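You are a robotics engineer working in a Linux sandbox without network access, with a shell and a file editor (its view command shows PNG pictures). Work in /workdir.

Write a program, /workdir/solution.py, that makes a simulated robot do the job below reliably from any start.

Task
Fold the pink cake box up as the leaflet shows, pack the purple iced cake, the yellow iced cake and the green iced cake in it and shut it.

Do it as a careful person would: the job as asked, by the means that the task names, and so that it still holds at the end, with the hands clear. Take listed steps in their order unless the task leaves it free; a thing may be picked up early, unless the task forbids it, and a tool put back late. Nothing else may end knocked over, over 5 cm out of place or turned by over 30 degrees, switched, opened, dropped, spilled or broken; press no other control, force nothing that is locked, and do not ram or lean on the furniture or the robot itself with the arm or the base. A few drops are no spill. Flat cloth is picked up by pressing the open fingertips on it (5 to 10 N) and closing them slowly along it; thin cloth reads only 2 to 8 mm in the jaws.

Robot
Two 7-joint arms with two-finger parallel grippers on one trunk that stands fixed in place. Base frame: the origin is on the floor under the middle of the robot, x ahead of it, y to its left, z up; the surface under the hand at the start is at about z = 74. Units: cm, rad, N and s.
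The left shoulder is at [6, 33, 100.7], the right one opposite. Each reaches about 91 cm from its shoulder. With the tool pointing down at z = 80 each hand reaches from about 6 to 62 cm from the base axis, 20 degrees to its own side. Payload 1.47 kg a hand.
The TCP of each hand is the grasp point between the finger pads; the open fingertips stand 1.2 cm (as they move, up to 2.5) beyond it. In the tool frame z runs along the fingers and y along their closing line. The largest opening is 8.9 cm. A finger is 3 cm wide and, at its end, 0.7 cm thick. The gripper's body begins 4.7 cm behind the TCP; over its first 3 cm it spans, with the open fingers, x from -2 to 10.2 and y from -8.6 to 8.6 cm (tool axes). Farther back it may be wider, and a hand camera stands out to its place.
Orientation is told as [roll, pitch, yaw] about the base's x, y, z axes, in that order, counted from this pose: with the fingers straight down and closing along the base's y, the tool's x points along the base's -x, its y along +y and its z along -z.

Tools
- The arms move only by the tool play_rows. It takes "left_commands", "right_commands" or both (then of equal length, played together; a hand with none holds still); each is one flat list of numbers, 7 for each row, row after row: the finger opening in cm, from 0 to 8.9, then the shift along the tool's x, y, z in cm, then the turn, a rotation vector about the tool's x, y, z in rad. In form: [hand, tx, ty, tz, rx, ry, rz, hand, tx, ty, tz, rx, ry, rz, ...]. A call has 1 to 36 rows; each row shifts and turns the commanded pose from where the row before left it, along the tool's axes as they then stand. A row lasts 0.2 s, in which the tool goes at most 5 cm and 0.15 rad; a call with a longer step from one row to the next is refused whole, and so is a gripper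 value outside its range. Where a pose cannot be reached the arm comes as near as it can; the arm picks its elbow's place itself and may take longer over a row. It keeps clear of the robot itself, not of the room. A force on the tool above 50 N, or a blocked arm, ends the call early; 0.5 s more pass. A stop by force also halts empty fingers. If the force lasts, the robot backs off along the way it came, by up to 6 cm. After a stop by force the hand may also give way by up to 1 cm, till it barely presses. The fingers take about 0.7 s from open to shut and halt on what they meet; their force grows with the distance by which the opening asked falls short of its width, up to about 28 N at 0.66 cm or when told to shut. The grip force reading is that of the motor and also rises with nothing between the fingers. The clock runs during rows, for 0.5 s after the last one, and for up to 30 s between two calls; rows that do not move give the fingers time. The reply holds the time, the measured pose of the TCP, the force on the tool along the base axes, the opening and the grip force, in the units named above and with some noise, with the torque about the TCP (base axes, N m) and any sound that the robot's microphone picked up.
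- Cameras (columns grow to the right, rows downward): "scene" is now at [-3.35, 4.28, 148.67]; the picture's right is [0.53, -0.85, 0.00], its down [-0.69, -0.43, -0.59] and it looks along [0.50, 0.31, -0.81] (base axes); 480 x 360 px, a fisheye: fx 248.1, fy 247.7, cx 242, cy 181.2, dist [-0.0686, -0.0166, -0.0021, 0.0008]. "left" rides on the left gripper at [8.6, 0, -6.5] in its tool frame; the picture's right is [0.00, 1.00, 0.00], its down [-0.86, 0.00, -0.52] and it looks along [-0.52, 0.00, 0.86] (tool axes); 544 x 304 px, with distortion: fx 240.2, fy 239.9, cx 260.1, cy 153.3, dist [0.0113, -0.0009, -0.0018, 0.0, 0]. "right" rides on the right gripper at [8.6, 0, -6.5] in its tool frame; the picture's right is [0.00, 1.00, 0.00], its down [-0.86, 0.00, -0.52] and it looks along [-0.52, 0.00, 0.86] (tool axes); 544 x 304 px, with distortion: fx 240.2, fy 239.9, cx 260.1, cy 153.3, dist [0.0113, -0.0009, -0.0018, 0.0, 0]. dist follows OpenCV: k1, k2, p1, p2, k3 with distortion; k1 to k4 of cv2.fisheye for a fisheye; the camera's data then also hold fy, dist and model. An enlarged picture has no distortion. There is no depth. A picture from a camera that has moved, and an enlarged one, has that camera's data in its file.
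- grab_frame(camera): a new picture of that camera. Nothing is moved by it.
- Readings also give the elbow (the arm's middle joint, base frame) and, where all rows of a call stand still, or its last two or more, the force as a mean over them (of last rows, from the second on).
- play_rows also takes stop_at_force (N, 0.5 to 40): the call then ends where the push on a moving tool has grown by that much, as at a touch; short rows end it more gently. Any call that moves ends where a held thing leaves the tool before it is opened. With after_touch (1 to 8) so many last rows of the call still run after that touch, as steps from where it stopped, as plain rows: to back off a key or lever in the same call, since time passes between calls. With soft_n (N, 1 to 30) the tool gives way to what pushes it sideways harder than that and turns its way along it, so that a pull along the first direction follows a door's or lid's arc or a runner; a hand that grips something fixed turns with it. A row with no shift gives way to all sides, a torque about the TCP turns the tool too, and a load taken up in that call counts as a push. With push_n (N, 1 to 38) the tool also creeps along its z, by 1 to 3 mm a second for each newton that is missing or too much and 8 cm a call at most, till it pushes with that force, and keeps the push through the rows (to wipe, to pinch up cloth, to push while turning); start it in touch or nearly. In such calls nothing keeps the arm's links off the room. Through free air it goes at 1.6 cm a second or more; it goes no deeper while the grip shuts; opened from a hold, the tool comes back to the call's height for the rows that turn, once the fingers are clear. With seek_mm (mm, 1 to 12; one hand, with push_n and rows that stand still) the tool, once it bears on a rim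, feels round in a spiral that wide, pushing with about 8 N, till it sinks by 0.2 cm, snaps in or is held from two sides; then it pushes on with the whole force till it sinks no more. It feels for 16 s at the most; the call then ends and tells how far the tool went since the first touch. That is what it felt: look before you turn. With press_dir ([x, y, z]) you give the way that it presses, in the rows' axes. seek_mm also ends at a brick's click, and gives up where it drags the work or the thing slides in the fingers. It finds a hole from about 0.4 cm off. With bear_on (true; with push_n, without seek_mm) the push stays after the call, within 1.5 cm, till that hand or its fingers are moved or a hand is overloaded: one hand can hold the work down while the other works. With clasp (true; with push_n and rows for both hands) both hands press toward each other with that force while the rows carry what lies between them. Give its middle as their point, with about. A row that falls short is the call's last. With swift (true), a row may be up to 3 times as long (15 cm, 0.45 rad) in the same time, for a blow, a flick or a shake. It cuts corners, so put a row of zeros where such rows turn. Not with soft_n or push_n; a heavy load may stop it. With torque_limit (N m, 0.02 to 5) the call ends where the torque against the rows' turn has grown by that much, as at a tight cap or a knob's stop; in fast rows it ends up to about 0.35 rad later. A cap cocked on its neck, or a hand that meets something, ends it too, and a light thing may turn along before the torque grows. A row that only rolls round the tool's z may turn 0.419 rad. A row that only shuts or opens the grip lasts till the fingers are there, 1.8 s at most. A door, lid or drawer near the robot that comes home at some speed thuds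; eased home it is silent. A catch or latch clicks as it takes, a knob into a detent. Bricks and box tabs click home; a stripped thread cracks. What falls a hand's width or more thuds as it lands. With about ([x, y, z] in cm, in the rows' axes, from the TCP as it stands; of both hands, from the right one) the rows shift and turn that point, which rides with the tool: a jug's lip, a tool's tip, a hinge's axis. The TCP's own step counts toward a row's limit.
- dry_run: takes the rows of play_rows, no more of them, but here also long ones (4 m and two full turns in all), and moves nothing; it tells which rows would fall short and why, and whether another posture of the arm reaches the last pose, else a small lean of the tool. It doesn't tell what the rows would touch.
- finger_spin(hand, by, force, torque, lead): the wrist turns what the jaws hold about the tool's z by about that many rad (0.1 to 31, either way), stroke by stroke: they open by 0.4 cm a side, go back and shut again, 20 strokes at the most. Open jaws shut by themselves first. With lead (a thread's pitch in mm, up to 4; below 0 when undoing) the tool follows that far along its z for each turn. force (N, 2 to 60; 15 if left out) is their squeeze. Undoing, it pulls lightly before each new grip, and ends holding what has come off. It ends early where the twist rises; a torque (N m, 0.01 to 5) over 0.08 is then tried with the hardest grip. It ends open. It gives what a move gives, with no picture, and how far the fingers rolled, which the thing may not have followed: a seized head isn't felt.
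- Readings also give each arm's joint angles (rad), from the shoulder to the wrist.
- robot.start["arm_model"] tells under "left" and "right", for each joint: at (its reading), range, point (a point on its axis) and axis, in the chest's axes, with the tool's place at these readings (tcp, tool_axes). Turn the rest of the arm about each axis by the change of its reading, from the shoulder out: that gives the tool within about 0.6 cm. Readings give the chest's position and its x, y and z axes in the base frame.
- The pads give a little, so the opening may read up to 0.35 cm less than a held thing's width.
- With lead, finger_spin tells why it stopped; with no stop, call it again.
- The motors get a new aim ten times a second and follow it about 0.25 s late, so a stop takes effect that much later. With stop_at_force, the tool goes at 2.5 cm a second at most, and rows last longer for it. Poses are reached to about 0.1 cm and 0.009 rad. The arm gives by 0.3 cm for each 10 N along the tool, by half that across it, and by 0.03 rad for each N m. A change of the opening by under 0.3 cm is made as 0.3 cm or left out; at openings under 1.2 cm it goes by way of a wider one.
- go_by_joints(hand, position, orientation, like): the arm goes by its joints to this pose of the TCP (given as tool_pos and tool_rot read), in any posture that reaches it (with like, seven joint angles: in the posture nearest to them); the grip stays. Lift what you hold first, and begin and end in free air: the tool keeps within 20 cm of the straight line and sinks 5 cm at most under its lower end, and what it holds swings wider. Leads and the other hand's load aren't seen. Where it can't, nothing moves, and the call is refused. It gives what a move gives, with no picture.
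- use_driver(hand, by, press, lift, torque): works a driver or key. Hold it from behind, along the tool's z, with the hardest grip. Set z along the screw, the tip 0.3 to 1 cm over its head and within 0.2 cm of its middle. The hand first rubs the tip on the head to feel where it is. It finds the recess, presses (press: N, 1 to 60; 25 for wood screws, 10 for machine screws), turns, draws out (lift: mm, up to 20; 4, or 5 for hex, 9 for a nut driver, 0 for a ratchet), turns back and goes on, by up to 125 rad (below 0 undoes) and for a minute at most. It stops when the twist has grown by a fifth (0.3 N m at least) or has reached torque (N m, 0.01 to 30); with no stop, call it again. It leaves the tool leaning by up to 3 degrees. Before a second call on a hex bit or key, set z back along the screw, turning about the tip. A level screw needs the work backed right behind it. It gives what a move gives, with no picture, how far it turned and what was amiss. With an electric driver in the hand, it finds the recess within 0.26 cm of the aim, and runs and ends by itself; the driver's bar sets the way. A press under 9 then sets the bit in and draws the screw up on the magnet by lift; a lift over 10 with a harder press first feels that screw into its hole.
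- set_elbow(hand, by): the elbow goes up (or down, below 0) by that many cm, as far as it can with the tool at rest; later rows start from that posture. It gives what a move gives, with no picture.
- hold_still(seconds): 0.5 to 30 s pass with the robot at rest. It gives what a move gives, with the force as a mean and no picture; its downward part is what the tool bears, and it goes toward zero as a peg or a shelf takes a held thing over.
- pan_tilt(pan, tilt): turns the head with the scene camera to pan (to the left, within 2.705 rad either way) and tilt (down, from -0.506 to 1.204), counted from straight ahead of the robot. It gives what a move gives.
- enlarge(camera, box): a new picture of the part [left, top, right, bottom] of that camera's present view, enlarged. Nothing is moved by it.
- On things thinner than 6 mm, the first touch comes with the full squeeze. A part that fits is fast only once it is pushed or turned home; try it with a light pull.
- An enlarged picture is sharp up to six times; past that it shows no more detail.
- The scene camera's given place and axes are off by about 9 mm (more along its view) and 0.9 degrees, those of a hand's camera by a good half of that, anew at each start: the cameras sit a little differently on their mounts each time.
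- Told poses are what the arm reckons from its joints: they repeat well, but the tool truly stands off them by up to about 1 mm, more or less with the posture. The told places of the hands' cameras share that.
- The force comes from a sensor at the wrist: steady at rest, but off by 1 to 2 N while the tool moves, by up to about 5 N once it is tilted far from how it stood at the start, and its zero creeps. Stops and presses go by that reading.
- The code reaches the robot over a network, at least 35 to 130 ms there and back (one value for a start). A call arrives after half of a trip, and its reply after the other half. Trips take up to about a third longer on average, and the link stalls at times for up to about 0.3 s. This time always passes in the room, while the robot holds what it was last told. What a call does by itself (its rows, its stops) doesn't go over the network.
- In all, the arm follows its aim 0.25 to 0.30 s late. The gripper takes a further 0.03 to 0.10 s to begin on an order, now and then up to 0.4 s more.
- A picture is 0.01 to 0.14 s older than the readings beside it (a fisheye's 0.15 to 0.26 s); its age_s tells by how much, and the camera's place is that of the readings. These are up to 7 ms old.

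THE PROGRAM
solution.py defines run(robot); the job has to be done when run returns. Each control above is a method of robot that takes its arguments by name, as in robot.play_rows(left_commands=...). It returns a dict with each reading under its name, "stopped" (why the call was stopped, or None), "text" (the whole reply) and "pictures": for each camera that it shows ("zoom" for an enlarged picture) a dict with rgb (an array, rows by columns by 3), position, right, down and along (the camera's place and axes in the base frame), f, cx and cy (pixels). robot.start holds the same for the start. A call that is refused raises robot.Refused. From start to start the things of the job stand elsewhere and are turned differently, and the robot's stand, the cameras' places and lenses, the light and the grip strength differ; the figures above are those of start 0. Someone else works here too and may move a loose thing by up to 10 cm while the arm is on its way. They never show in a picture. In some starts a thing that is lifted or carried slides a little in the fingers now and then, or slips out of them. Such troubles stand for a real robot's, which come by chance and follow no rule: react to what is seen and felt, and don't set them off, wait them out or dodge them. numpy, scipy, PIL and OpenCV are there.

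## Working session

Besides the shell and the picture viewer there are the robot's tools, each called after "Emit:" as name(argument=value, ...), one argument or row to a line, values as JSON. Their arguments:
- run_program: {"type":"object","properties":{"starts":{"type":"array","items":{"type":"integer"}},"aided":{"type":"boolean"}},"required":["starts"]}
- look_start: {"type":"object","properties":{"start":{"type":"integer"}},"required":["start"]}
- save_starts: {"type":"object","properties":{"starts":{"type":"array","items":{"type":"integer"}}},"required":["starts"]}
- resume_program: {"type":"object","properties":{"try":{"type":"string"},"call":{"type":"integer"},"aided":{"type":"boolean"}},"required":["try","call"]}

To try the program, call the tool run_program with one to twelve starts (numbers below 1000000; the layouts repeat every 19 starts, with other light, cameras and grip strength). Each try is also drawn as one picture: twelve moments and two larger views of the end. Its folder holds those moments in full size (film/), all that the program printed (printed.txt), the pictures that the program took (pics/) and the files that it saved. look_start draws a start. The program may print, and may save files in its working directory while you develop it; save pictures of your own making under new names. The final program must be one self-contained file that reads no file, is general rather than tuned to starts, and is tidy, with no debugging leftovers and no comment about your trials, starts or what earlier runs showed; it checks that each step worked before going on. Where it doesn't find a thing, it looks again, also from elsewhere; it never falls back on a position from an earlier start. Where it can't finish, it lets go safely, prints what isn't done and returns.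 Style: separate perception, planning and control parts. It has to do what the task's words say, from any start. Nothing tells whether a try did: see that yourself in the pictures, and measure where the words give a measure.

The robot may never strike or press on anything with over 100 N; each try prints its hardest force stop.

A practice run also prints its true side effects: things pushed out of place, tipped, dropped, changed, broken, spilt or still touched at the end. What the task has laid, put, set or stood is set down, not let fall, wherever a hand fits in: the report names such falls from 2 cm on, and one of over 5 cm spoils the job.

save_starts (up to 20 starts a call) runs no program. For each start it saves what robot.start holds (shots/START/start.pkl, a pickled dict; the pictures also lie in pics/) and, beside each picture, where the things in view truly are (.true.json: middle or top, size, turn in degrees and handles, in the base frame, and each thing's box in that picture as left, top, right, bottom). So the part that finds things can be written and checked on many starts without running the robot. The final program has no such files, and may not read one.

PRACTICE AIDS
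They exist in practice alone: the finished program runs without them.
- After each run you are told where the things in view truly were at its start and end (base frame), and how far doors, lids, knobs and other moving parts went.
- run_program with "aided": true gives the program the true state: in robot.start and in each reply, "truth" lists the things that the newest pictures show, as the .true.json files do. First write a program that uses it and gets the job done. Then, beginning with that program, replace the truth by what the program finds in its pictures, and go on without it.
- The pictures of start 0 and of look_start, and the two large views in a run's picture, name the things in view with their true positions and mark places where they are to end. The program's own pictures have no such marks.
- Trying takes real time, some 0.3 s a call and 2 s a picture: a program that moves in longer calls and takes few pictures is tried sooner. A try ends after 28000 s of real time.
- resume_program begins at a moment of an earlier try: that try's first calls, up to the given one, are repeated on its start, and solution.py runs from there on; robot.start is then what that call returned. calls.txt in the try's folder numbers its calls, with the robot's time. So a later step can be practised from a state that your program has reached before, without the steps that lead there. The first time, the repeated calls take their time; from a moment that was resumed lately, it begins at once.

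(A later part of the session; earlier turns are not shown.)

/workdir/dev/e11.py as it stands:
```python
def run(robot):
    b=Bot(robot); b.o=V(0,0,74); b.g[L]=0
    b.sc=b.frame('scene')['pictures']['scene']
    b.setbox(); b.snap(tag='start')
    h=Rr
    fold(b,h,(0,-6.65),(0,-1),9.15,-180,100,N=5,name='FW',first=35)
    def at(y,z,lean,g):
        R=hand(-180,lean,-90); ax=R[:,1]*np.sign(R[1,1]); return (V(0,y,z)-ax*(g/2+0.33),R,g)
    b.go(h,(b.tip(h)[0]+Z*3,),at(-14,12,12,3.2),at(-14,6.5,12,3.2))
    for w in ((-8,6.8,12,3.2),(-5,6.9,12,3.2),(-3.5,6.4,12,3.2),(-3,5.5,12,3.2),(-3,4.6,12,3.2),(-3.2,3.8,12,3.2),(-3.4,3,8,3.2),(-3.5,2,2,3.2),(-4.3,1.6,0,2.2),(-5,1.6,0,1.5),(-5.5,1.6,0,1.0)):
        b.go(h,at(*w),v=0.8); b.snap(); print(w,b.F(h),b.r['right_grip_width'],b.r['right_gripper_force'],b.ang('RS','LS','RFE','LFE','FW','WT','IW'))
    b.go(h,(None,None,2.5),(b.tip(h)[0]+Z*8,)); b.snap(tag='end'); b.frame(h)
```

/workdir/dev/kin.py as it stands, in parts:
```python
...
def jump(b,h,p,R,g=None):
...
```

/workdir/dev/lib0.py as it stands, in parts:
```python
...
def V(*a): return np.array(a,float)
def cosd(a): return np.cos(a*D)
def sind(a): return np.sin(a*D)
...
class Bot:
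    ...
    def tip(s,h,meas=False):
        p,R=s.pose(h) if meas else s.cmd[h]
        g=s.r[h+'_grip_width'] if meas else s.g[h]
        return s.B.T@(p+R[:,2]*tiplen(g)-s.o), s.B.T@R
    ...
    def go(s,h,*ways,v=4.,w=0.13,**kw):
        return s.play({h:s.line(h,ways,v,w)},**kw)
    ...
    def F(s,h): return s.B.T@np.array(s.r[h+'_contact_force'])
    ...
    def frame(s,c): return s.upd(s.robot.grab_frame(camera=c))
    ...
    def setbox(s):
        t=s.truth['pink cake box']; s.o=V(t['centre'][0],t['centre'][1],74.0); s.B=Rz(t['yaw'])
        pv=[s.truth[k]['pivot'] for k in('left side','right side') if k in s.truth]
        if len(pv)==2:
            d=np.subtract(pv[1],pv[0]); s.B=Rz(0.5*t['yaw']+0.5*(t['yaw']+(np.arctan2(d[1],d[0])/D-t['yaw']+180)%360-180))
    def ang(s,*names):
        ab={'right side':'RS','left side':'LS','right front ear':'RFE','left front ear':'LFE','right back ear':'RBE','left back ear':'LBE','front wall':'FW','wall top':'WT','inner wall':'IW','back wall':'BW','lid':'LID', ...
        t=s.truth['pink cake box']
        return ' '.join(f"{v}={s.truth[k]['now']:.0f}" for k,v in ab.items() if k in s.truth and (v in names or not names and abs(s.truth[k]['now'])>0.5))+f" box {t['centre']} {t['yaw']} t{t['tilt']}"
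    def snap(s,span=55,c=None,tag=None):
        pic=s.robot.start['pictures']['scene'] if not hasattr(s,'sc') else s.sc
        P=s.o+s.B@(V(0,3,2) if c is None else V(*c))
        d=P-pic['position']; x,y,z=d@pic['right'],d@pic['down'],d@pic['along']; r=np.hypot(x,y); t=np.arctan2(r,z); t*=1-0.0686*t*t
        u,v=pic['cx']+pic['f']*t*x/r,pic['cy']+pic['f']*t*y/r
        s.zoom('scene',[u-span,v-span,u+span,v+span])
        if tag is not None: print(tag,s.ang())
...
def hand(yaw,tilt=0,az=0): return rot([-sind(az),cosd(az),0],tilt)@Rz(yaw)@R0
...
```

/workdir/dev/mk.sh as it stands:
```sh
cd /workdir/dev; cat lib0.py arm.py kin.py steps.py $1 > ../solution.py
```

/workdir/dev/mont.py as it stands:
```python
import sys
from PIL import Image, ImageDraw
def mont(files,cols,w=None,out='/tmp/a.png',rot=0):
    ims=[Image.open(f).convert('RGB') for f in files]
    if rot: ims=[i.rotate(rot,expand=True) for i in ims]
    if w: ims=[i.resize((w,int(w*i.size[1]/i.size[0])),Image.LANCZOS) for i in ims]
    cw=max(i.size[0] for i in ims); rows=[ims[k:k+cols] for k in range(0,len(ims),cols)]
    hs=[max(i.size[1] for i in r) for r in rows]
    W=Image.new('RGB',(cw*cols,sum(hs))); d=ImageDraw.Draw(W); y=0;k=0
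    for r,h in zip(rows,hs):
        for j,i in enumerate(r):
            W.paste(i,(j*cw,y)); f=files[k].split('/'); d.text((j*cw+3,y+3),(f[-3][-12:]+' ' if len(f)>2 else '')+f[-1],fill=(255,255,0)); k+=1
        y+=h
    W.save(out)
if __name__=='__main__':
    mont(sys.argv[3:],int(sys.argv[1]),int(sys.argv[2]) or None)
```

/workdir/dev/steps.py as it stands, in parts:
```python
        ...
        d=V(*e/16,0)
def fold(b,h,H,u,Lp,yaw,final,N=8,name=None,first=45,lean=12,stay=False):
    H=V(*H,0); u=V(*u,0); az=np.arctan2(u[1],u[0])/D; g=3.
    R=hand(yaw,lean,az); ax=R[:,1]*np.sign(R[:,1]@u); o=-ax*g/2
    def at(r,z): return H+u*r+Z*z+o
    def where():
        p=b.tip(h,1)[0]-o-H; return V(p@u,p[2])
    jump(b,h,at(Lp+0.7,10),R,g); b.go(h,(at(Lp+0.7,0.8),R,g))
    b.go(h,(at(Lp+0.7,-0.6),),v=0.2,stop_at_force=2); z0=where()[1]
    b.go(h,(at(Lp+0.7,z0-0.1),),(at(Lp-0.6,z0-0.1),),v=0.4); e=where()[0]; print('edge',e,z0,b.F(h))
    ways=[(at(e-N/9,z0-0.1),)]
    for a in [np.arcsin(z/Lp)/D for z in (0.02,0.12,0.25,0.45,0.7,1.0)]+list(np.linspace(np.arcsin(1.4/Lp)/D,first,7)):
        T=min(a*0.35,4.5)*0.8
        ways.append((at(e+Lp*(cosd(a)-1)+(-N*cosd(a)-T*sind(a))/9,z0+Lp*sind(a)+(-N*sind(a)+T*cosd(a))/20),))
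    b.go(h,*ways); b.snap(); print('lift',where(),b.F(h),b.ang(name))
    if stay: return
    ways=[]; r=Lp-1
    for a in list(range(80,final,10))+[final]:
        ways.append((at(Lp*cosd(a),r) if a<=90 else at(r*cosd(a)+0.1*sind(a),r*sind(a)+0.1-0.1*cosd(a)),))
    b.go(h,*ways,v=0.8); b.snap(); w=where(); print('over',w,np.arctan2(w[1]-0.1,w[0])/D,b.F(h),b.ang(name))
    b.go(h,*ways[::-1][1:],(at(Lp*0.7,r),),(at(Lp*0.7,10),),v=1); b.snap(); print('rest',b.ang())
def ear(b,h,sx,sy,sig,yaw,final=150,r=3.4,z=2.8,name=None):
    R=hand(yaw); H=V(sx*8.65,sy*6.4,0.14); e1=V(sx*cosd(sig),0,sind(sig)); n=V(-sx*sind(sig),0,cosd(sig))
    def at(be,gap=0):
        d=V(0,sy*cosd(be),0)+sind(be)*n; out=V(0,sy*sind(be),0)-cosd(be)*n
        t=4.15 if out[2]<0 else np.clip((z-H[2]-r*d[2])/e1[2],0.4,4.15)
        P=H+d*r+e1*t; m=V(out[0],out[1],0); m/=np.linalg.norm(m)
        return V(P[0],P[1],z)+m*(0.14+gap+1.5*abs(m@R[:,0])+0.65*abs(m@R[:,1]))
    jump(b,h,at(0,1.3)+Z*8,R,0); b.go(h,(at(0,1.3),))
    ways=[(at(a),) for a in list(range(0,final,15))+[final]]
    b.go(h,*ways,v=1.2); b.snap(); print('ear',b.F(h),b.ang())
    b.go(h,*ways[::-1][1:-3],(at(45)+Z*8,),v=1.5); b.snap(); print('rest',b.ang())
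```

```bash
cd /workdir; python - <<'E'
s=open('dev/steps.py').read()
i=s.index('def fold('); j=s.index('def ear(')
s=s[:i]+'''def fold(b,h,H,u,Lp,yaw,final,N=11,name=None,first=42,lean=10,stay=False):
    H=V(*H,0); u=V(*u,0); az=np.arctan2(u[1],u[0])/D; g=3.
    R=hand(yaw,lean,az); ax=R[:,1]*np.sign(R[:,1]@u); o=-ax*g/2
    def at(r,z): return H+u*r+Z*z+o
    def where():
        p=b.tip(h,1)[0]-o-H; return V(p@u,p[2])
    jump(b,h,at(Lp+0.7,10),R,g); b.go(h,(at(Lp+0.7,0.7),R,g),(None,)); F0=b.F(h)
    b.go(h,(at(Lp+0.7,-0.6),),v=0.2,stop_at_force=2); z0=where()[1]
    b.go(h,(at(Lp+0.7,z0-0.05),),(at(Lp-0.6,z0-0.05),),v=0.4); e=where()[0]; print('edge',e,z0,b.F(h))
    H=H+u*(e+0.15-Lp); r=b.tip(h)[0]@u-(H+o)@u; a0=0
    for a1 in (6,16,28,first):
        f=(b.F(h)-F0)@(u*cosd(a0)+Z*sind(a0)); print(' ',a0,round(f,1),round(r,2),where(),end='')
        if f<2: print('SLIP'); return False
        r-=np.clip((N-f)/14,-0.4,0.4)
        b.go(h,*[(at(r*cosd(a),z0-0.05+r*sind(a)+min(a,12)*0.02),) for a in np.linspace(a0,a1,4)]); a0=a1
    b.snap(); print('lift',where(),b.F(h),b.ang(name))
    if stay: return
    ways=[]; r=Lp-1
    for a in list(range(80,final,10))+[final]:
        ways.append((at(Lp*cosd(a),r) if a<=90 else at(r*cosd(a)+0.1*sind(a),r*sind(a)+0.1-0.1*cosd(a)),))
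    b.go(h,*ways,v=0.8); b.snap(); w=where(); print('over',w,np.arctan2(w[1]-0.1,w[0])/D,b.F(h),b.ang())
    b.go(h,*ways[::-1][1:],(at(Lp*0.7,r),),(at(Lp*0.7,max(10,Lp+3)),),v=1); b.snap(); print('rest',b.ang())
    return True
'''+s[j:]
open('dev/steps.py','w').write(s)
E
sed -i "s/    fold(b,h,(0,-6.65),(0,-1),9.15,-180,100,N=5,name='FW',first=35)/    if not fold(b,h,(0,-6.65),(0,-1),9.15,-180,100,N=9,name='FW',first=38): return/" dev/e11.py; sh dev/mk.sh e11.py
```

```text
(no output)
```

Emit:
resume_program(
  try="018_start18",
  call=128,
  aided=true,
)

```text
start 18: the program ran to its end; ended at 247 s after 42 calls; force stops 0; side effects: cake box is still touched; picture: runs/022_start18/film.png
truly, at the start (base frame, cm): pink cake box middle [47.5, 12.4, 74.1], turned -70.0 degrees; purple iced cake middle [45.3, 31.1, 75.2], turned -51.0 degrees; pink cake box inside top [47.7, 12.4, 74.3], turned -70.0 degrees; yellow iced cake middle [38.7, 41.2, 75.2], turned -82.0 degrees; green iced cake middle [50.7, -7.1, 75.2], turned -174.0 degrees; pink cake box left back ear middle [52.0, 25.5, 74.1], turned to 0.0 degrees (shut 90.0, open 0.0); pink cake box left side middle [43.8, 22.5, 74.1], turned to 0.0 degrees (shut 90.0, open 0.0); pink cake box left lid wing middle [60.5, 27.6, 74.1], turned to 0.0 degrees (shut 90.0, open 0.0); pink cake box right front ear middle [42.8, -0.9, 74.1], turned to -0.0 degrees (shut 90.0, open 0.0); pink cake box left front ear middle [35.3, 19.4, 74.1], turned to -0.0 degrees (shut 90.0, open 0.0); pink cake box right side middle [51.3, 2.2, 74.1], turned to 0.0 degrees (shut 90.0, open 0.0); pink cake box front wall middle [39.2, 9.3, 74.1], turned to -0.0 degrees (shut 90.0, open 0.0); pink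 cake box wall top middle [36.9, 8.5, 74.1], turned to -0.0 degrees (shut 90.0, open 0.0); pink cake box inner wall middle [34.6, 7.6, 74.1], turned to 0.0 degrees (shut 90.0, open 0.0); pink cake box right back ear middle [59.5, 5.3, 74.1], turned to 0.0 degrees (shut 90.0, open 0.0); pink cake box back wall middle [55.8, 15.4, 74.1], turned to -0.0 degrees (shut 90.0, open 0.0)
truly, at the end (base frame, cm): pink cake box middle [47.2, 2.9, 74.1], turned -1.0 degrees; purple iced cake middle [47.9, 41.0, 75.2], turned -51.0 degrees; pink cake box inside top [47.2, 3.1, 74.3], turned -1.0 degrees; yellow iced cake middle [38.7, 41.2, 75.2], turned -82.0 degrees; green iced cake middle [30.9, -28.0, 75.2], turned -174.0 degrees; pink cake box back wall middle [47.3, 11.8, 74.1], turned to 0.2 degrees (shut 90.0, open 0.0); pink cake box left back ear middle [39.8, 9.8, 77.1], turned to 77.6 degrees (shut 90.0, open 0.0); pink cake box right back ear middle [54.8, 9.7, 77.1], turned to 77.3 degrees (shut 90.0, open 0.0); pink cake box right side middle [56.9, 2.8, 76.1], turned to 62.1 degrees (shut 90.0, open 0.0); pink cake box left side middle [37.6, 3.0, 76.1], turned to 63.9 degrees (shut 90.0, open 0.0); pink cake box left front ear middle [39.9, -4.0, 77.2], turned to 75.4 degrees (shut 90.0, open 0.0); pink cake box right front ear middle [54.5, -4.2, 77.3], turned to 74.6 degrees (shut 90.0, open 0.0); pink cake box front wall middle [47.1, -5.9, 74.2], turned to 0.5 degrees (shut 90.0, open 0.0); pink cake box wall top middle [47.1, -8.4, 74.2], turned to 2.0 degrees (shut 90.0, open 0.0); pink cake box lid middle [47.4, 20.1, 74.2], turned to -0.1 degrees (shut 90.0, open 0.0); pink cake box inner wall middle [47.1, -10.8, 74.3], turned to -1.5 degrees (shut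 90.0, open 0.0)
truly, parts that move: pink cake box left back ear turns from 90 (shut) to 0 (open) degrees: 0 at the start, 0 to 77.7 on the way, 77.6 at the end; pink cake box left side turns from 90 (shut) to 0 (open) degrees: 0 at the start, 0 to 63.9 on the way, 63.9 at the end; pink cake box left lid wing turns from 90 (shut) to 0 (open) degrees: 0 at the start, 0 to 0 on the way, 0 at the end; pink cake box right front ear turns from 90 (shut) to 0 (open) degrees: -0 at the start, -0 to 74.7 on the way, 74.6 at the end; pink cake box left front ear turns from 90 (shut) to 0 (open) degrees: -0 at the start, -0 to 75.5 on the way, 75.4 at the end; pink cake box right side turns from 90 (shut) to 0 (open) degrees: 0 at the start, 0 to 62.1 on the way, 62.1 at the end; pink cake box front wall turns from 90 (shut) to 0 (open) degrees: -0 at the start, -0 to 14.5 on the way, 0.5 at the end; pink cake box wall top turns from 90 (shut) to 0 (open) degrees: -0 at the start, -0 to 13.7 on the way, 2 at the end
start RS=62 LS=64 RFE=75 LFE=76 RBE=77 LBE=78 box [47.2, 2.9, 74.1] 0.0 t0
jump right [0.4  0.06 0.   2.3  0.24 0.73 0.23] [0.513, 0.066, -0.108, 2.293, 0.251, 0.728, 0.229] None low 86.74287691781066 87.2206137076661 86.74287691781066
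edge 8.978618613181098 0.08713235956020565 [-1.15 -8.01  4.1 ]
  0 7.9 8.57 [9.   0.06]  6 7.3 8.49 [8.9  0.92]  16 7.8 8.37 [8.49 2.47]  28 7.2 8.28 [7.73 4.1 ]lift [6.4  5.28] [-0.1 -0.  -0.7] FW=0 box [47.2, 2.9, 74.1] -1.0 t0
over [-1.41  8.13] 99.98458219587712 [ 0.3  0.1 -0.4] RS=62 LS=64 RFE=75 LFE=75 RBE=77 LBE=78 WT=2 IW=-2 box [47.2, 2.9, 74.1] -1.0 t0
rest RS=62 LS=64 RFE=75 LFE=75 RBE=77 LBE=78 WT=2 IW=-2 box [47.2, 2.9, 74.1] -1.0 t0
(-8, 6.8, 12, 3.2) [ 0.3  0.1 -0.6] 3.28 0.1 RS=62 LS=64 RFE=75 LFE=75 FW=0 WT=2 IW=-2 box [47.2, 2.9, 74.1] -1.0 t0
(-5, 6.9, 12, 3.2) [ 0.1  0.  -0.5] 3.28 0.1 RS=62 LS=64 RFE=75 LFE=75 FW=0 WT=2 IW=-2 box [47.2, 2.9, 74.1] -1.0 t0
(-3.5, 6.4, 12, 3.2) [ 0.1  0.1 -0.4] 3.28 0.1 RS=62 LS=64 RFE=75 LFE=75 FW=0 WT=2 IW=-2 box [47.2, 2.9, 74.1] -1.0 t0
(-3, 5.5, 12, 3.2) [ 0.2  0.1 -0.6] 3.28 0.1 RS=62 LS=64 RFE=75 LFE=75 FW=0 WT=2 IW=-2 box [47.2, 2.9, 74.1] -1.0 t0
(-3, 4.6, 12, 3.2) [-0.1 -0.  -0.4] 3.28 0.0 RS=62 LS=64 RFE=75 LFE=75 FW=0 WT=2 IW=-2 box [47.2, 2.9, 74.1] -1.0 t0
(-3.2, 3.8, 12, 3.2) [ 0.  -0.1 -0.6] 3.28 0.1 RS=62 LS=64 RFE=75 LFE=75 FW=0 WT=2 IW=-2 box [47.2, 2.9, 74.1] -1.0 t0
(-3.4, 3, 8, 3.2) [ 0.1  0.2 -0.3] 3.28 0.0 RS=62 LS=64 RFE=75 LFE=75 FW=0 WT=2 IW=-2 box [47.2, 2.9, 74.1] -1.0 t0
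(-3.5, 2, 2, 3.2) [ 0.1  0.3 -0.4] 3.28 0.3 RS=62 LS=64 RFE=75 LFE=75 FW=0 WT=2 IW=-2 box [47.2, 2.9, 74.1] -1.0 t0
(-4.3, 1.6, 0, 2.2) [-0.1  0.2 -0.2] 2.2 0.1 RS=62 LS=64 RFE=75 LFE=75 FW=0 WT=2 IW=-2 box [47.2, 2.9, 74.1] -1.0 t0
(-5, 1.6, 0, 1.5) [-0.   0.5 -0.4] 1.48 0.1 RS=62 LS=64 RFE=75 LFE=75 FW=0 WT=2 IW=-2 box [47.2, 2.9, 74.1] -1.0 t0
(-5.5, 1.6, 0, 1.0) [ 0.2  0.6 -0.4] 0.99 0.0 RS=62 LS=64 RFE=75 LFE=75 FW=0 WT=2 IW=-2 box [47.2, 2.9, 74.1] -1.0 t0
end RS=62 LS=64 RFE=75 LFE=75 RBE=77 LBE=78 WT=2 IW=-2 box [47.2, 2.9, 74.1] -1.0 t0
```

```bash
cd /workdir; cat > dev/e10.py <<'E'
def run(robot):
    b=Bot(robot); b.o=V(0,0,74); b.g[L]=0
    b.sc=b.frame('scene')['pictures']['scene']
    b.setbox(); h=Rr
    if fold(b,h,(0,-11.2),(0,-1),4.6,-180,100,N=12,name='FW',first=45,stay=True)==False: return
    print(b.ang('FW','WT','IW'))
    for k in range(12):
        b.go(h,(b.tip(h)[0]+V(0,0.4,0),)); b.snap(); print(b.tip(h,1)[0]+V(0,-1.5,-0.26),b.F(h),b.ang('FW','WT','IW'))
E
sh dev/mk.sh e10.py
```

```text
(no output)
```

Emit:
resume_program(
  try="018_start18",
  call=128,
  aided=true,
)

```text
start 18: the program ran to its end; ended at 234 s after 35 calls; force stops 1, the hardest at 50 N; side effects: cake box is still touched; cake box inner is still touched; picture: runs/023_start18/film.png
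truly, at the start (base frame, cm): pink cake box middle [47.5, 12.4, 74.1], turned -70.0 degrees; purple iced cake middle [45.3, 31.1, 75.2], turned -51.0 degrees; pink cake box inside top [47.7, 12.4, 74.3], turned -70.0 degrees; yellow iced cake middle [38.7, 41.2, 75.2], turned -82.0 degrees; green iced cake middle [50.7, -7.1, 75.2], turned -174.0 degrees; pink cake box left back ear middle [52.0, 25.5, 74.1], turned to 0.0 degrees (shut 90.0, open 0.0); pink cake box left side middle [43.8, 22.5, 74.1], turned to 0.0 degrees (shut 90.0, open 0.0); pink cake box left lid wing middle [60.5, 27.6, 74.1], turned to 0.0 degrees (shut 90.0, open 0.0); pink cake box right front ear middle [42.8, -0.9, 74.1], turned to -0.0 degrees (shut 90.0, open 0.0); pink cake box left front ear middle [35.3, 19.4, 74.1], turned to -0.0 degrees (shut 90.0, open 0.0); pink cake box right side middle [51.3, 2.2, 74.1], turned to 0.0 degrees (shut 90.0, open 0.0); pink cake box front wall middle [39.2, 9.3, 74.1], turned to -0.0 degrees (shut 90.0, open 0.0); pink cake box wall top middle [36.9, 8.5, 74.1], turned to -0.0 degrees (shut 90.0, open 0.0); pink cake box inner wall middle [34.6, 7.6, 74.1], turned to 0.0 degrees (shut 90.0, open 0.0); pink cake box right back ear middle [59.5, 5.3, 74.1], turned to 0.0 degrees (shut 90.0, open 0.0); pink cake box back wall middle [55.8, 15.4, 74.1], turned to -0.0 degrees (shut 90.0, open 0.0)
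truly, at the end (base frame, cm): pink cake box middle [47.3, 3.8, 74.1], turned 0.0 degrees; purple iced cake middle [47.9, 41.0, 75.2], turned -51.0 degrees; pink cake box inside top [47.3, 3.9, 74.3], turned 0.0 degrees; yellow iced cake middle [38.7, 41.2, 75.2], turned -82.0 degrees; green iced cake middle [30.9, -28.0, 75.2], turned -174.0 degrees; pink cake box inner wall middle [47.2, -7.0, 76.9], turned to 88.3 degrees (shut 90.0, open 0.0); pink cake box wall top middle [47.2, -7.5, 74.8], turned to 17.6 degrees (shut 90.0, open 0.0); pink cake box front wall middle [47.3, -5.0, 74.4], turned to 6.1 degrees (shut 90.0, open 0.0); pink cake box back wall middle [47.4, 12.6, 74.1], turned to 0.0 degrees (shut 90.0, open 0.0); pink cake box right front ear middle [54.6, -3.3, 77.3], turned to 74.5 degrees (shut 90.0, open 0.0); pink cake box left front ear middle [40.0, -3.2, 77.2], turned to 75.4 degrees (shut 90.0, open 0.0); pink cake box right back ear middle [54.9, 10.6, 77.2], turned to 77.2 degrees (shut 90.0, open 0.0); pink cake box left back ear middle [39.9, 10.7, 77.1], turned to 77.6 degrees (shut 90.0, open 0.0); pink cake box right side middle [57.0, 3.7, 76.1], turned to 62.1 degrees (shut 90.0, open 0.0); pink cake box left side middle [37.7, 3.9, 76.1], turned to 63.9 degrees (shut 90.0, open 0.0); pink cake box lid middle [47.5, 20.9, 74.2], turned to -0.0 degrees (shut 90.0, open 0.0)
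truly, parts that move: pink cake box left back ear turns from 90 (shut) to 0 (open) degrees: 0 at the start, 0 to 77.7 on the way, 77.6 at the end; pink cake box left side turns from 90 (shut) to 0 (open) degrees: 0 at the start, 0 to 63.9 on the way, 63.9 at the end; pink cake box left lid wing turns from 90 (shut) to 0 (open) degrees: 0 at the start, 0 to 0 on the way, 0 at the end; pink cake box right front ear turns from 90 (shut) to 0 (open) degrees: -0 at the start, -0 to 74.7 on the way, 74.5 at the end; pink cake box left front ear turns from 90 (shut) to 0 (open) degrees: -0 at the start, -0 to 75.5 on the way, 75.4 at the end; pink cake box right side turns from 90 (shut) to 0 (open) degrees: 0 at the start, 0 to 62.1 on the way, 62.1 at the end; pink cake box front wall turns from 90 (shut) to 0 (open) degrees: -0 at the start, -0.4 to 6.1 on the way, 6.1 at the end; pink cake box wall top turns from 90 (shut) to 0 (open) degrees: -0 at the start, -0 to 20.3 on the way, 17.6 at the end
jump right [0.4  0.06 0.   2.3  0.24 0.73 0.23] [0.513, 0.066, -0.108, 2.293, 0.251, 0.73, 0.229] None low 86.74287691781066 87.2206137076661 86.74287691781066
edge 4.438623571038638 0.08713235956020565 [-1.56 -7.01  4.2 ]
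  0 7.1 4.01 [4.45 0.06]  6 10.4 3.66 [4.36 0.32]  16 11.7 3.55 [4.21 1.  ]  28 12.3 3.53 [3.98 1.7 ]lift [3.34 2.68] [ -1.33 -12.81   3.7 ] FW=-0 box [47.2, 3.0, 74.1] -1.0 t0
FW=-0 WT=20 IW=17 box [47.2, 3.0, 74.1] -1.0 t0
[  0.04 -14.37   2.82] [ -3.01 -16.22   7.6 ] FW=-0 WT=20 IW=19 box [47.2, 3.1, 74.1] 0.0 t0
[  0.11 -14.13   3.02] [ -3.9  -18.12  10.7 ] FW=-0 WT=20 IW=23 box [47.2, 3.1, 74.1] 0.0 t0
[  0.12 -13.87   3.2 ] [ -5.28 -20.53  14.9 ] FW=-0 WT=20 IW=28 box [47.2, 3.1, 74.1] 0.0 t0
[  0.16 -13.17   3.6 ] [ -7.6  -18.14  22.6 ] FW=-0 WT=10 IW=51 box [47.2, 3.2, 74.1] 0.0 t0
  stopped: stopped in row 1 (right hand): the force on the tool passed its limit at 50 N (the readings are from after the stop); the commanded pose is now the measured one
[  0.18 -12.31   3.92] [-0.69 -1.8   0.6 ] FW=3 WT=11 IW=50 box [47.3, 3.7, 74.1] 0.0 t0
[  0.22 -11.85   3.92] [ 0.21 -1.6   0.4 ] FW=3 WT=13 IW=60 box [47.3, 3.7, 74.1] 0.0 t0
[  0.24 -11.5    3.84] [ 0.71 -2.1   0.2 ] FW=4 WT=14 IW=63 box [47.3, 3.7, 74.1] 0.0 t0
[  0.24 -11.14   3.89] [ 0.12 -2.7   0.9 ] FW=4 WT=15 IW=67 box [47.3, 3.7, 74.1] 0.0 t0
[  0.22 -10.68   3.83] [ 0.12 -2.8   1.3 ] FW=4 WT=16 IW=73 box [47.3, 3.8, 74.1] 0.0 t0
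[  0.22 -10.36   3.87] [ 0.12 -3.3   1.5 ] FW=4 WT=17 IW=77 box [47.3, 3.8, 74.1] 0.0 t0
[ 0.2  -9.96  3.91] [ 0.02 -3.1   1.  ] FW=6 WT=18 IW=82 box [47.3, 3.8, 74.1] 0.0 t0
[ 0.25 -9.55  3.85] [ 0.12 -3.2   1.  ] FW=6 WT=18 IW=88 box [47.3, 3.8, 74.1] 0.0 t0
```

```bash
cd /workdir
python - <<'E'
s=open('dev/steps.py').read()
i=s.index('def fold('); j=s.index('def ear(')
s=s[:i]+'''class Flap:
    def __init__(s,b,h,H,u,Lp,yaw,name,lean=10):
        s.b,s.h,s.Lp,s.name=b,h,Lp,name; s.H=V(*H,0); s.u=V(*u,0); s.g=3.
        s.R=hand(yaw,lean,np.arctan2(u[1],u[0])/D); s.o=-s.R[:,1]*np.sign(s.R[:,1]@s.u)*s.g/2
    def at(s,r,z): return (s.H+s.u*r+Z*z+s.o,s.R,s.g)
    def where(s,meas=1):
        p=s.b.tip(s.h,meas)[0]-s.o-s.H; return V(p@s.u,p[2])
    def prise(s,N,stages,back):
        b,h,Lp,at,u=s.b,s.h,s.Lp,s.at,s.u
        jump(b,h,*at(Lp+0.7,10)); b.go(h,at(Lp+0.7,0.7),(None,)); F0=s.F0=b.F(h)
        b.go(h,at(Lp+0.7,-0.6),v=0.2,stop_at_force=2); z0=s.z0=s.where()[1]
        b.go(h,at(Lp+0.7,z0-0.05),at(Lp-0.6,z0-0.05),v=0.4); e=s.where()[0]; print('edge',e,z0,b.F(h))
        s.H=s.H+u*(e+0.15-Lp); r=s.where(0)[0]; a0=0
        arc=lambda r,a: at(r*cosd(a),z0-0.05+r*sind(a)+min(a,12)*0.02)
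        for a1 in stages:
            f=(b.F(h)-F0)@(u*cosd(a0)+Z*sind(a0)); print(' ',a0,round(f,1),round(r,2),end='')
            if f<2: print('SLIP'); return False
            r-=np.clip((N-f)/16,-0.4,0.4)
            b.go(h,*[arc(r,a) for a in np.linspace(a0,a1,4)]); a0=a1
        b.snap(); print('lift',s.where(),b.F(h),b.ang(*s.name))
        b.go(h,*[arc(r+(Lp-0.1-r)*t**3,a0+(back-a0)*t) for t in np.linspace(0.1,1,10)],at(Lp+0.7,Lp*sind(back)),at(Lp+0.7,z0+0.1),v=0.6)
        b.snap(); print('down',b.ang(*s.name)); return True
    def over(s,a0,final,depth=1,pre=0):
        b,h,Lp,at=s.b,s.h,s.Lp,s.at; ways=[]; r=Lp-1
        for a in list(range(a0,final,6 if Lp>5 else 10))+[final]:
            q=Lp-pre*np.clip((50-a)/20,0,1); d=min(1,depth+max(0,a-40)/30)
            ways.append(at(q*cosd(a)+0.18*d,max(q*sind(a)-d,s.z0+0.1)) if a<=80 else at(r*cosd(a)+0.15*sind(a),r*sind(a)+0.14-0.15*cosd(a)))
        n=len(ways)
        for k in range(4):
            b.go(h,*ways[k*n//4:(k+1)*n//4],v=0.8); b.snap(); print('over',s.where(),b.F(h),b.ang(*s.name))
        b.go(h,*[w for w in ways[::-1][1:] if (w[0]-s.H-s.o)@s.u<Lp*0.7],at(Lp*0.75,r*0.8),at(Lp*0.75,max(10,Lp+3)),v=1); b.snap(); print('rest',b.ang())
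'''+s[j:]
open('dev/steps.py','w').write(s)
s=open('dev/e11.py').read()
s=s.replace("    if not fold(b,h,(0,-6.65),(0,-1),9.15,-180,100,N=9,name='FW',first=38): return","    f=Flap(b,h,(0,-6.65),(0,-1),9.15,-180,('FW','WT','IW'))\n    if not f.prise(8.5,(4,12,22),2): return\n    f.over(2,100,depth=0.3,pre=0.55)\n    if b.truth['front wall']['now']<20: return")
open('dev/e11.py','w').write(s)
E
sh dev/mk.sh e11.py
```

```text
(no output)
```

Emit:
resume_program(
  try="018_start18",
  call=128,
  aided=true,
)

```text
start 18: the program ran to its end; ended at 268 s after 53 calls; force stops 1, the hardest at 50 N; side effects: cake box is still touched; cake box inner is still touched; picture: runs/024_start18/film.png
truly, at the start (base frame, cm): pink cake box middle [47.5, 12.4, 74.1], turned -70.0 degrees; purple iced cake middle [45.3, 31.1, 75.2], turned -51.0 degrees; pink cake box inside top [47.7, 12.4, 74.3], turned -70.0 degrees; yellow iced cake middle [38.7, 41.2, 75.2], turned -82.0 degrees; green iced cake middle [50.7, -7.1, 75.2], turned -174.0 degrees; pink cake box left back ear middle [52.0, 25.5, 74.1], turned to 0.0 degrees (shut 90.0, open 0.0); pink cake box left side middle [43.8, 22.5, 74.1], turned to 0.0 degrees (shut 90.0, open 0.0); pink cake box left lid wing middle [60.5, 27.6, 74.1], turned to 0.0 degrees (shut 90.0, open 0.0); pink cake box right front ear middle [42.8, -0.9, 74.1], turned to -0.0 degrees (shut 90.0, open 0.0); pink cake box left front ear middle [35.3, 19.4, 74.1], turned to -0.0 degrees (shut 90.0, open 0.0); pink cake box right side middle [51.3, 2.2, 74.1], turned to 0.0 degrees (shut 90.0, open 0.0); pink cake box front wall middle [39.2, 9.3, 74.1], turned to -0.0 degrees (shut 90.0, open 0.0);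 pink cake box wall top middle [36.9, 8.5, 74.1], turned to -0.0 degrees (shut 90.0, open 0.0); pink cake box inner wall middle [34.6, 7.6, 74.1], turned to 0.0 degrees (shut 90.0, open 0.0); pink cake box right back ear middle [59.5, 5.3, 74.1], turned to 0.0 degrees (shut 90.0, open 0.0); pink cake box back wall middle [55.8, 15.4, 74.1], turned to -0.0 degrees (shut 90.0, open 0.0)
truly, at the end (base frame, cm): pink cake box middle [47.0, 3.1, 74.1], turned -1.0 degrees; purple iced cake middle [47.9, 41.0, 75.2], turned -51.0 degrees; pink cake box inside top [47.0, 3.2, 74.3], turned -1.0 degrees; yellow iced cake middle [38.7, 41.2, 75.2], turned -82.0 degrees; green iced cake middle [30.9, -28.0, 75.2], turned -174.0 degrees; pink cake box inner wall middle [46.9, -3.7, 81.1], turned to -27.1 degrees (shut 90.0, open 0.0); pink cake box wall top middle [46.9, -3.1, 78.8], turned to 2.9 degrees (shut 90.0, open 0.0); pink cake box back wall middle [47.2, 11.9, 74.1], turned to 0.0 degrees (shut 90.0, open 0.0); pink cake box front wall middle [46.9, -3.4, 76.3], turned to 96.0 degrees (shut 90.0, open 0.0); pink cake box right back ear middle [55.2, 9.8, 77.3], turned to 77.0 degrees (shut 90.0, open 0.0); pink cake box left back ear middle [39.1, 10.1, 77.3], turned to 77.4 degrees (shut 90.0, open 0.0); pink cake box right front ear middle [54.7, -3.0, 77.5], turned to 99.3 degrees (shut 90.0, open 0.0); pink cake box left front ear middle [39.1, -2.7, 77.5], turned to 99.4 degrees (shut 90.0, open 0.0); pink cake box right side middle [57.0, 2.9, 75.9], turned to 52.2 degrees (shut 90.0, open 0.0); pink cake box left side middle [37.0, 3.2, 75.9], turned to 52.7 degrees (shut 90.0, open 0.0); pink cake box lid middle [47.3, 20.2, 74.2], turned to 0.0 degrees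 (shut 90.0, open 0.0)
truly, parts that move: pink cake box left back ear turns from 90 (shut) to 0 (open) degrees: 0 at the start, 0 to 77.7 on the way, 77.4 at the end; pink cake box left side turns from 90 (shut) to 0 (open) degrees: 0 at the start, 0 to 63.9 on the way, 52.7 at the end; pink cake box left lid wing turns from 90 (shut) to 0 (open) degrees: 0 at the start, 0 to 0 on the way, 0 at the end; pink cake box right front ear turns from 90 (shut) to 0 (open) degrees: -0 at the start, -0 to 154.6 on the way, 99.3 at the end; pink cake box left front ear turns from 90 (shut) to 0 (open) degrees: -0 at the start, -0 to 154.7 on the way, 99.4 at the end; pink cake box right side turns from 90 (shut) to 0 (open) degrees: 0 at the start, 0 to 62.1 on the way, 52.2 at the end; pink cake box front wall turns from 90 (shut) to 0 (open) degrees: -0 at the start, -0 to 125.7 on the way, 96 at the end; pink cake box wall top turns from 90 (shut) to 0 (open) degrees: -0 at the start, -8.6 to 10.6 on the way, 2.9 at the end
, 0.724, 0.229] None low 86.74287691781066 87.2206137076661 86.74287691781066
edge 8.988830554072923 0.08713730434931716 [-1.66 -6.91  4.  ]
  0 7.0 8.56  4 7.7 8.47  12 7.0 8.42lift [8.18 3.29] [ 0.34 -7.3   0.5 ] FW=11 WT=11 IW=10 box [47.2, 2.9, 74.1] 0.0 t0
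down FW=1 WT=1 IW=1 box [47.2, 2.9, 74.1] 0.0 t0
over [8.52 2.51] [-0.17 -4.9  -0.4 ] FW=11 WT=8 IW=6 box [47.2, 2.9, 74.1] 0.0 t0
over [6.09 6.34] [ 0.01 -2.   -0.9 ] FW=38 WT=10 IW=9 box [47.2, 2.9, 74.1] 0.0 t0
over [2.74 7.78] [ 0.81 -1.7  -0.9 ] FW=64 WT=9 IW=8 box [47.2, 2.9, 74.1] 0.0 t0
over [-1.27  8.16] [-0.19 -1.4   0.7 ] FW=93 WT=8 IW=7 box [47.2, 2.9, 74.1] 0.0 t0
rest RS=62 LS=64 RFE=75 LFE=76 RBE=77 LBE=78 FW=45 WT=1 IW=1 box [47.2, 2.9, 74.1] 0.0 t0
(-8, 6.8, 12, 3.2) [-0.59 -2.    2.6 ] 3.31 0.0 RS=62 LS=64 RFE=76 LFE=77 FW=65 WT=3 IW=2 box [47.2, 2.9, 74.1] 0.0 t0
(-5, 6.9, 12, 3.2) [-0.09 -1.5   2.9 ] 3.36 0.2 RS=62 LS=64 RFE=85 LFE=85 FW=81 WT=5 IW=4 box [47.2, 2.9, 74.1] 0.0 t0
(-3.5, 6.4, 12, 3.2) [-0.39 -2.    3.4 ] 3.48 3.1 RS=62 LS=64 RFE=92 LFE=92 FW=91 WT=2 IW=1 box [47.2, 2.9, 74.1] 0.0 t0
(-3, 5.5, 12, 3.2) [-1.58 -3.51  7.9 ] 3.57 5.3 RS=62 LS=64 RFE=106 LFE=107 FW=98 WT=-3 IW=-6 box [47.2, 2.9, 74.1] 0.0 t0
(-3, 4.6, 12, 3.2) [-1.17 -4.71  8.  ] 3.65 4.6 RS=62 LS=63 RFE=109 LFE=111 FW=99 WT=-6 IW=-7 box [47.2, 2.9, 74.1] 0.0 t0
(-3.2, 3.8, 12, 3.2) [-3.87 -4.52 15.9 ] 3.71 6.6 RS=61 LS=62 RFE=112 LFE=114 FW=100 WT=-8 IW=-7 box [47.2, 2.9, 74.1] 0.0 t0
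(-3.4, 3, 8, 3.2) [-6.99 -2.14 24.6 ] 3.8 8.4 RS=59 LS=60 RFE=122 LFE=123 FW=102 WT=-6 IW=-7 box [47.2, 2.9, 74.1] 0.0 t0
  (left)  (left)  (left)  (left)  stopped: stopped in row 1 (right hand): the held thing left the tool; the commanded pose is now the measured one
(-3.5, 2, 2, 3.2) [-3.4  -0.62  6.4 ] 3.68 1.2 RS=42 LS=42 RFE=147 LFE=147 FW=122 WT=-6 IW=-54 box [47.2, 2.9, 74.1] 0.0 t0
(-4.3, 1.6, 0, 2.2) [ 1.21 -0.89 13.4 ] 3.19 13.2 RS=40 LS=40 RFE=154 LFE=154 FW=126 WT=-8 IW=-75 box [47.2, 2.9, 74.1] 0.0 t0
(-5, 1.6, 0, 1.5) [ 1.69  1.91 11.8 ] 3.19 12.5 RS=39 LS=39 RFE=150 LFE=150 FW=124 WT=-8 IW=-75 box [47.2, 2.9, 74.1] 0.0 t0
(-5.5, 1.6, 0, 1.0) [ 1.28  3.01 12.6 ] 3.25 13.7 RS=39 LS=39 RFE=147 LFE=148 FW=123 WT=-8 IW=-75 box [47.2, 2.9, 74.1] 0.0 t0
  stopped: stopped in row 4 (left hand): the force on the tool passed its limit at 50 N (the readings are from after the stop); the commanded pose is now the measured one
end RS=52 LS=53 RFE=100 LFE=101 RBE=77 LBE=77 FW=97 WT=3 IW=-26 box [47.0, 3.1, 74.1] -1.0 t0
```

```bash
cd /workdir; sed -n 140,156p runs/024_start18/calls.txt; cat > dev/e12.py <<'E'
def run(robot):
    b=Bot(robot); b.o=V(0,0,74); b.g[L]=0
    b.sc=b.frame('scene')['pictures']['scene']
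    b.setbox(); b.snap(tag='start')
    h=Rr
    def at(y,z,lean,g):
        R=hand(-180,lean,-90); ax=R[:,1]*np.sign(R[1,1]); return (V(0,y,z)-ax*(g/2+0.33),R,g)
    b.go(h,at(-15.5,12,12,3.2),at(-15.5,4.5,12,3.2),at(-13,5,12,3.2),at(-10.5,6.3,12,3.2))
    for w in ((-8,7.2,12,3.2),(-5,7.4,12,3.2),(-3.5,7,12,3.2),(-2.5,6.4,12,3.2),(-2.3,5.6,12,3.2),(-2.5,5,12,3.2),(-2.8,4.4,12,3.2),(-3.1,3.8,12,3.2),(-3.4,3,8,3.2),(-3.5,2,2,3.2),(-4.3,1.6,0,2.2),(-5,1.6,0,1.5),(-5.5,1.6,0,1.0)):
        b.go(h,at(*w),v=0.8); b.snap(); print(w,b.F(h),b.r['right_grip_width'],b.r['right_gripper_force'],b.ang('RS','LS','RFE','LFE','FW','WT','IW'))
        if np.linalg.norm(b.F(h))>25: break
    b.go(h,(None,None,2.5),(b.tip(h)[0]+Z*8,)); b.snap(tag='end'); b.frame(h)
E
sh dev/mk.sh e12.py
```

```text
140 224.2 s play_rows
141 224.2 s enlarge
142 226.2 s play_rows
143 226.2 s enlarge
144 228.6 s play_rows
145 228.6 s enlarge
146 230.8 s play_rows
147 230.9 s enlarge
148 233.2 s play_rows
149 233.3 s enlarge
150 237.4 s play_rows
151 237.4 s enlarge
152 239.2 s play_rows
153 241.3 s play_rows
154 241.4 s enlarge
155 243.3 s play_rows
156 243.3 s enlarge
```

Emit:
resume_program(
  try="024_start18",
  call=151,
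  aided=true,
)

```text
start 18: the program ran to its end; ended at 256 s after 32 calls; force stops 0; side effects: cake box is still touched; picture: runs/025_start18/film.png
truly, at the start (base frame, cm): pink cake box middle [47.5, 12.4, 74.1], turned -70.0 degrees; purple iced cake middle [45.3, 31.1, 75.2], turned -51.0 degrees; pink cake box inside top [47.7, 12.4, 74.3], turned -70.0 degrees; yellow iced cake middle [38.7, 41.2, 75.2], turned -82.0 degrees; green iced cake middle [50.7, -7.1, 75.2], turned -174.0 degrees; pink cake box left back ear middle [52.0, 25.5, 74.1], turned to 0.0 degrees (shut 90.0, open 0.0); pink cake box left side middle [43.8, 22.5, 74.1], turned to 0.0 degrees (shut 90.0, open 0.0); pink cake box left lid wing middle [60.5, 27.6, 74.1], turned to 0.0 degrees (shut 90.0, open 0.0); pink cake box right front ear middle [42.8, -0.9, 74.1], turned to -0.0 degrees (shut 90.0, open 0.0); pink cake box left front ear middle [35.3, 19.4, 74.1], turned to -0.0 degrees (shut 90.0, open 0.0); pink cake box right side middle [51.3, 2.2, 74.1], turned to 0.0 degrees (shut 90.0, open 0.0); pink cake box front wall middle [39.2, 9.3, 74.1], turned to -0.0 degrees (shut 90.0, open 0.0); pink cake box wall top middle [36.9, 8.5, 74.1], turned to -0.0 degrees (shut 90.0, open 0.0); pink cake box inner wall middle [34.6, 7.6, 74.1], turned to 0.0 degrees (shut 90.0, open 0.0); pink cake box right back ear middle [59.5, 5.3, 74.1], turned to 0.0 degrees (shut 90.0, open 0.0); pink cake box back wall middle [55.8, 15.4, 74.1], turned to -0.0 degrees (shut 90.0, open 0.0)
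truly, at the end (base frame, cm): pink cake box middle [47.2, 2.9, 74.1], turned 0.0 degrees; purple iced cake middle [47.9, 41.0, 75.2], turned -51.0 degrees; pink cake box inside top [47.2, 3.1, 74.3], turned 0.0 degrees; yellow iced cake middle [38.7, 41.2, 75.2], turned -82.0 degrees; green iced cake middle [30.9, -28.0, 75.2], turned -174.0 degrees; pink cake box inner wall middle [47.1, -6.0, 80.9], turned to 1.5 degrees (shut 90.0, open 0.0); pink cake box back wall middle [47.3, 11.8, 74.1], turned to 0.2 degrees (shut 90.0, open 0.0); pink cake box wall top middle [47.1, -5.5, 78.5], turned to 9.5 degrees (shut 90.0, open 0.0); pink cake box right back ear middle [55.4, 9.7, 77.3], turned to 77.3 degrees (shut 90.0, open 0.0); pink cake box left back ear middle [39.2, 9.8, 77.3], turned to 77.6 degrees (shut 90.0, open 0.0); pink cake box front wall middle [47.1, -4.6, 76.1], turned to 67.1 degrees (shut 90.0, open 0.0); pink cake box right side middle [57.2, 2.9, 75.8], turned to 51.9 degrees (shut 90.0, open 0.0); pink cake box left side middle [37.2, 3.0, 75.9], turned to 52.4 degrees (shut 90.0, open 0.0); pink cake box left front ear middle [39.3, -3.3, 77.5], turned to 89.6 degrees (shut 90.0, open 0.0); pink cake box right front ear middle [55.0, -3.5, 77.5], turned to 89.5 degrees (shut 90.0, open 0.0); pink cake box lid middle [47.3, 20.1, 74.2], turned to -0.1 degrees (shut 90.0, open 0.0)
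truly, parts that move: pink cake box left back ear turns from 90 (shut) to 0 (open) degrees: 0 at the start, 0 to 77.7 on the way, 77.6 at the end; pink cake box left side turns from 90 (shut) to 0 (open) degrees: 0 at the start, 0 to 63.9 on the way, 52.4 at the end; pink cake box left lid wing turns from 90 (shut) to 0 (open) degrees: 0 at the start, 0 to 0 on the way, 0 at the end; pink cake box right front ear turns from 90 (shut) to 0 (open) degrees: -0 at the start, -0 to 155 on the way, 89.5 at the end; pink cake box left front ear turns from 90 (shut) to 0 (open) degrees: -0 at the start, -0 to 154.7 on the way, 89.6 at the end; pink cake box right side turns from 90 (shut) to 0 (open) degrees: 0 at the start, 0 to 62.1 on the way, 51.9 at the end; pink cake box front wall turns from 90 (shut) to 0 (open) degrees: -0 at the start, -0 to 118.4 on the way, 67.1 at the end; pink cake box wall top turns from 90 (shut) to 0 (open) degrees: -0 at the start, -0 to 25.8 on the way, 9.5 at the end
start RS=62 LS=64 RFE=75 LFE=76 RBE=77 LBE=78 FW=45 WT=1 IW=1 box [47.2, 2.9, 74.1] 0.0 t0
(-8, 7.2, 12, 3.2) [ 0.5 -1.1 -0.8] 3.28 0.1 RS=62 LS=63 RFE=87 LFE=87 FW=85 WT=4 IW=3 box [47.2, 2.9, 74.1] 0.0 t0
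(-5, 7.4, 12, 3.2) [ 0.41 -2.3  -0.6 ] 3.28 0.1 RS=62 LS=63 RFE=109 LFE=110 FW=99 WT=9 IW=7 box [47.2, 2.9, 74.1] 0.0 t0
(-3.5, 7, 12, 3.2) [ 0.71 -2.9   0.3 ] 3.31 0.1 RS=61 LS=62 RFE=121 LFE=122 FW=102 WT=13 IW=12 box [47.2, 2.9, 74.1] 0.0 t0
(-2.5, 6.4, 12, 3.2) [ 0.31 -2.4   1.5 ] 3.36 0.0 RS=60 LS=60 RFE=138 LFE=139 FW=108 WT=15 IW=13 box [47.2, 2.9, 74.1] 0.0 t0
(-2.3, 5.6, 12, 3.2) [ 0.7 -1.   4.8] 3.19 0.6 RS=58 LS=58 RFE=145 LFE=146 FW=111 WT=18 IW=12 box [47.2, 2.9, 74.1] 0.0 t0
(-2.5, 5, 12, 3.2) [ 0.3 -0.8  5.8] 3.25 0.9 RS=56 LS=57 RFE=148 LFE=149 FW=113 WT=18 IW=11 box [47.2, 2.9, 74.1] 0.0 t0
(-2.8, 4.4, 12, 3.2) [ 0.5 -0.7  6.7] 3.25 1.1 RS=55 LS=55 RFE=151 LFE=152 FW=114 WT=19 IW=10 box [47.2, 2.9, 74.1] 0.0 t0
(-3.1, 3.8, 12, 3.2) [ 0.3 -0.6  7.7] 3.28 1.2 RS=54 LS=54 RFE=154 LFE=154 FW=116 WT=19 IW=9 box [47.2, 2.9, 74.1] 0.0 t0
(-3.4, 3, 8, 3.2) [ 1.9  -0.99  4.6 ] 3.31 0.7 RS=51 LS=51 RFE=153 LFE=153 FW=117 WT=10 IW=2 box [47.2, 2.9, 74.1] 0.0 t0
(-3.5, 2, 2, 3.2) [0.69 2.6  9.8 ] 3.57 2.2 RS=50 LS=50 RFE=155 LFE=155 FW=118 WT=17 IW=8 box [47.2, 2.9, 74.1] 0.0 t0
(-4.3, 1.6, 0, 2.2) [-1.12  8.   15.1 ] 2.73 6.8 RS=48 LS=48 RFE=143 LFE=143 FW=115 WT=20 IW=12 box [47.2, 2.9, 74.1] 0.0 t0
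(-5, 1.6, 0, 1.5) [-2.33  8.69 17.3 ] 2.73 19.9 RS=48 LS=48 RFE=133 LFE=133 FW=112 WT=23 IW=12 box [47.2, 2.9, 74.1] 0.0 t0
(-5.5, 1.6, 0, 1.0) [-2.73  8.89 18.  ] 2.73 19.7 RS=48 LS=48 RFE=129 LFE=129 FW=109 WT=26 IW=12 box [47.2, 2.9, 74.1] 0.0 t0
end RS=52 LS=52 RFE=90 LFE=90 RBE=77 LBE=78 FW=67 WT=10 IW=2 box [47.2, 2.9, 74.1] 0.0 t0
```

```bash
cd /workdir; python dev/mont.py 3 480 $(ls runs/025_start18/pics/*zoom.png | sed -n '3p;4p;6p;9p;11p;15p')
```

```text
(no output)
```

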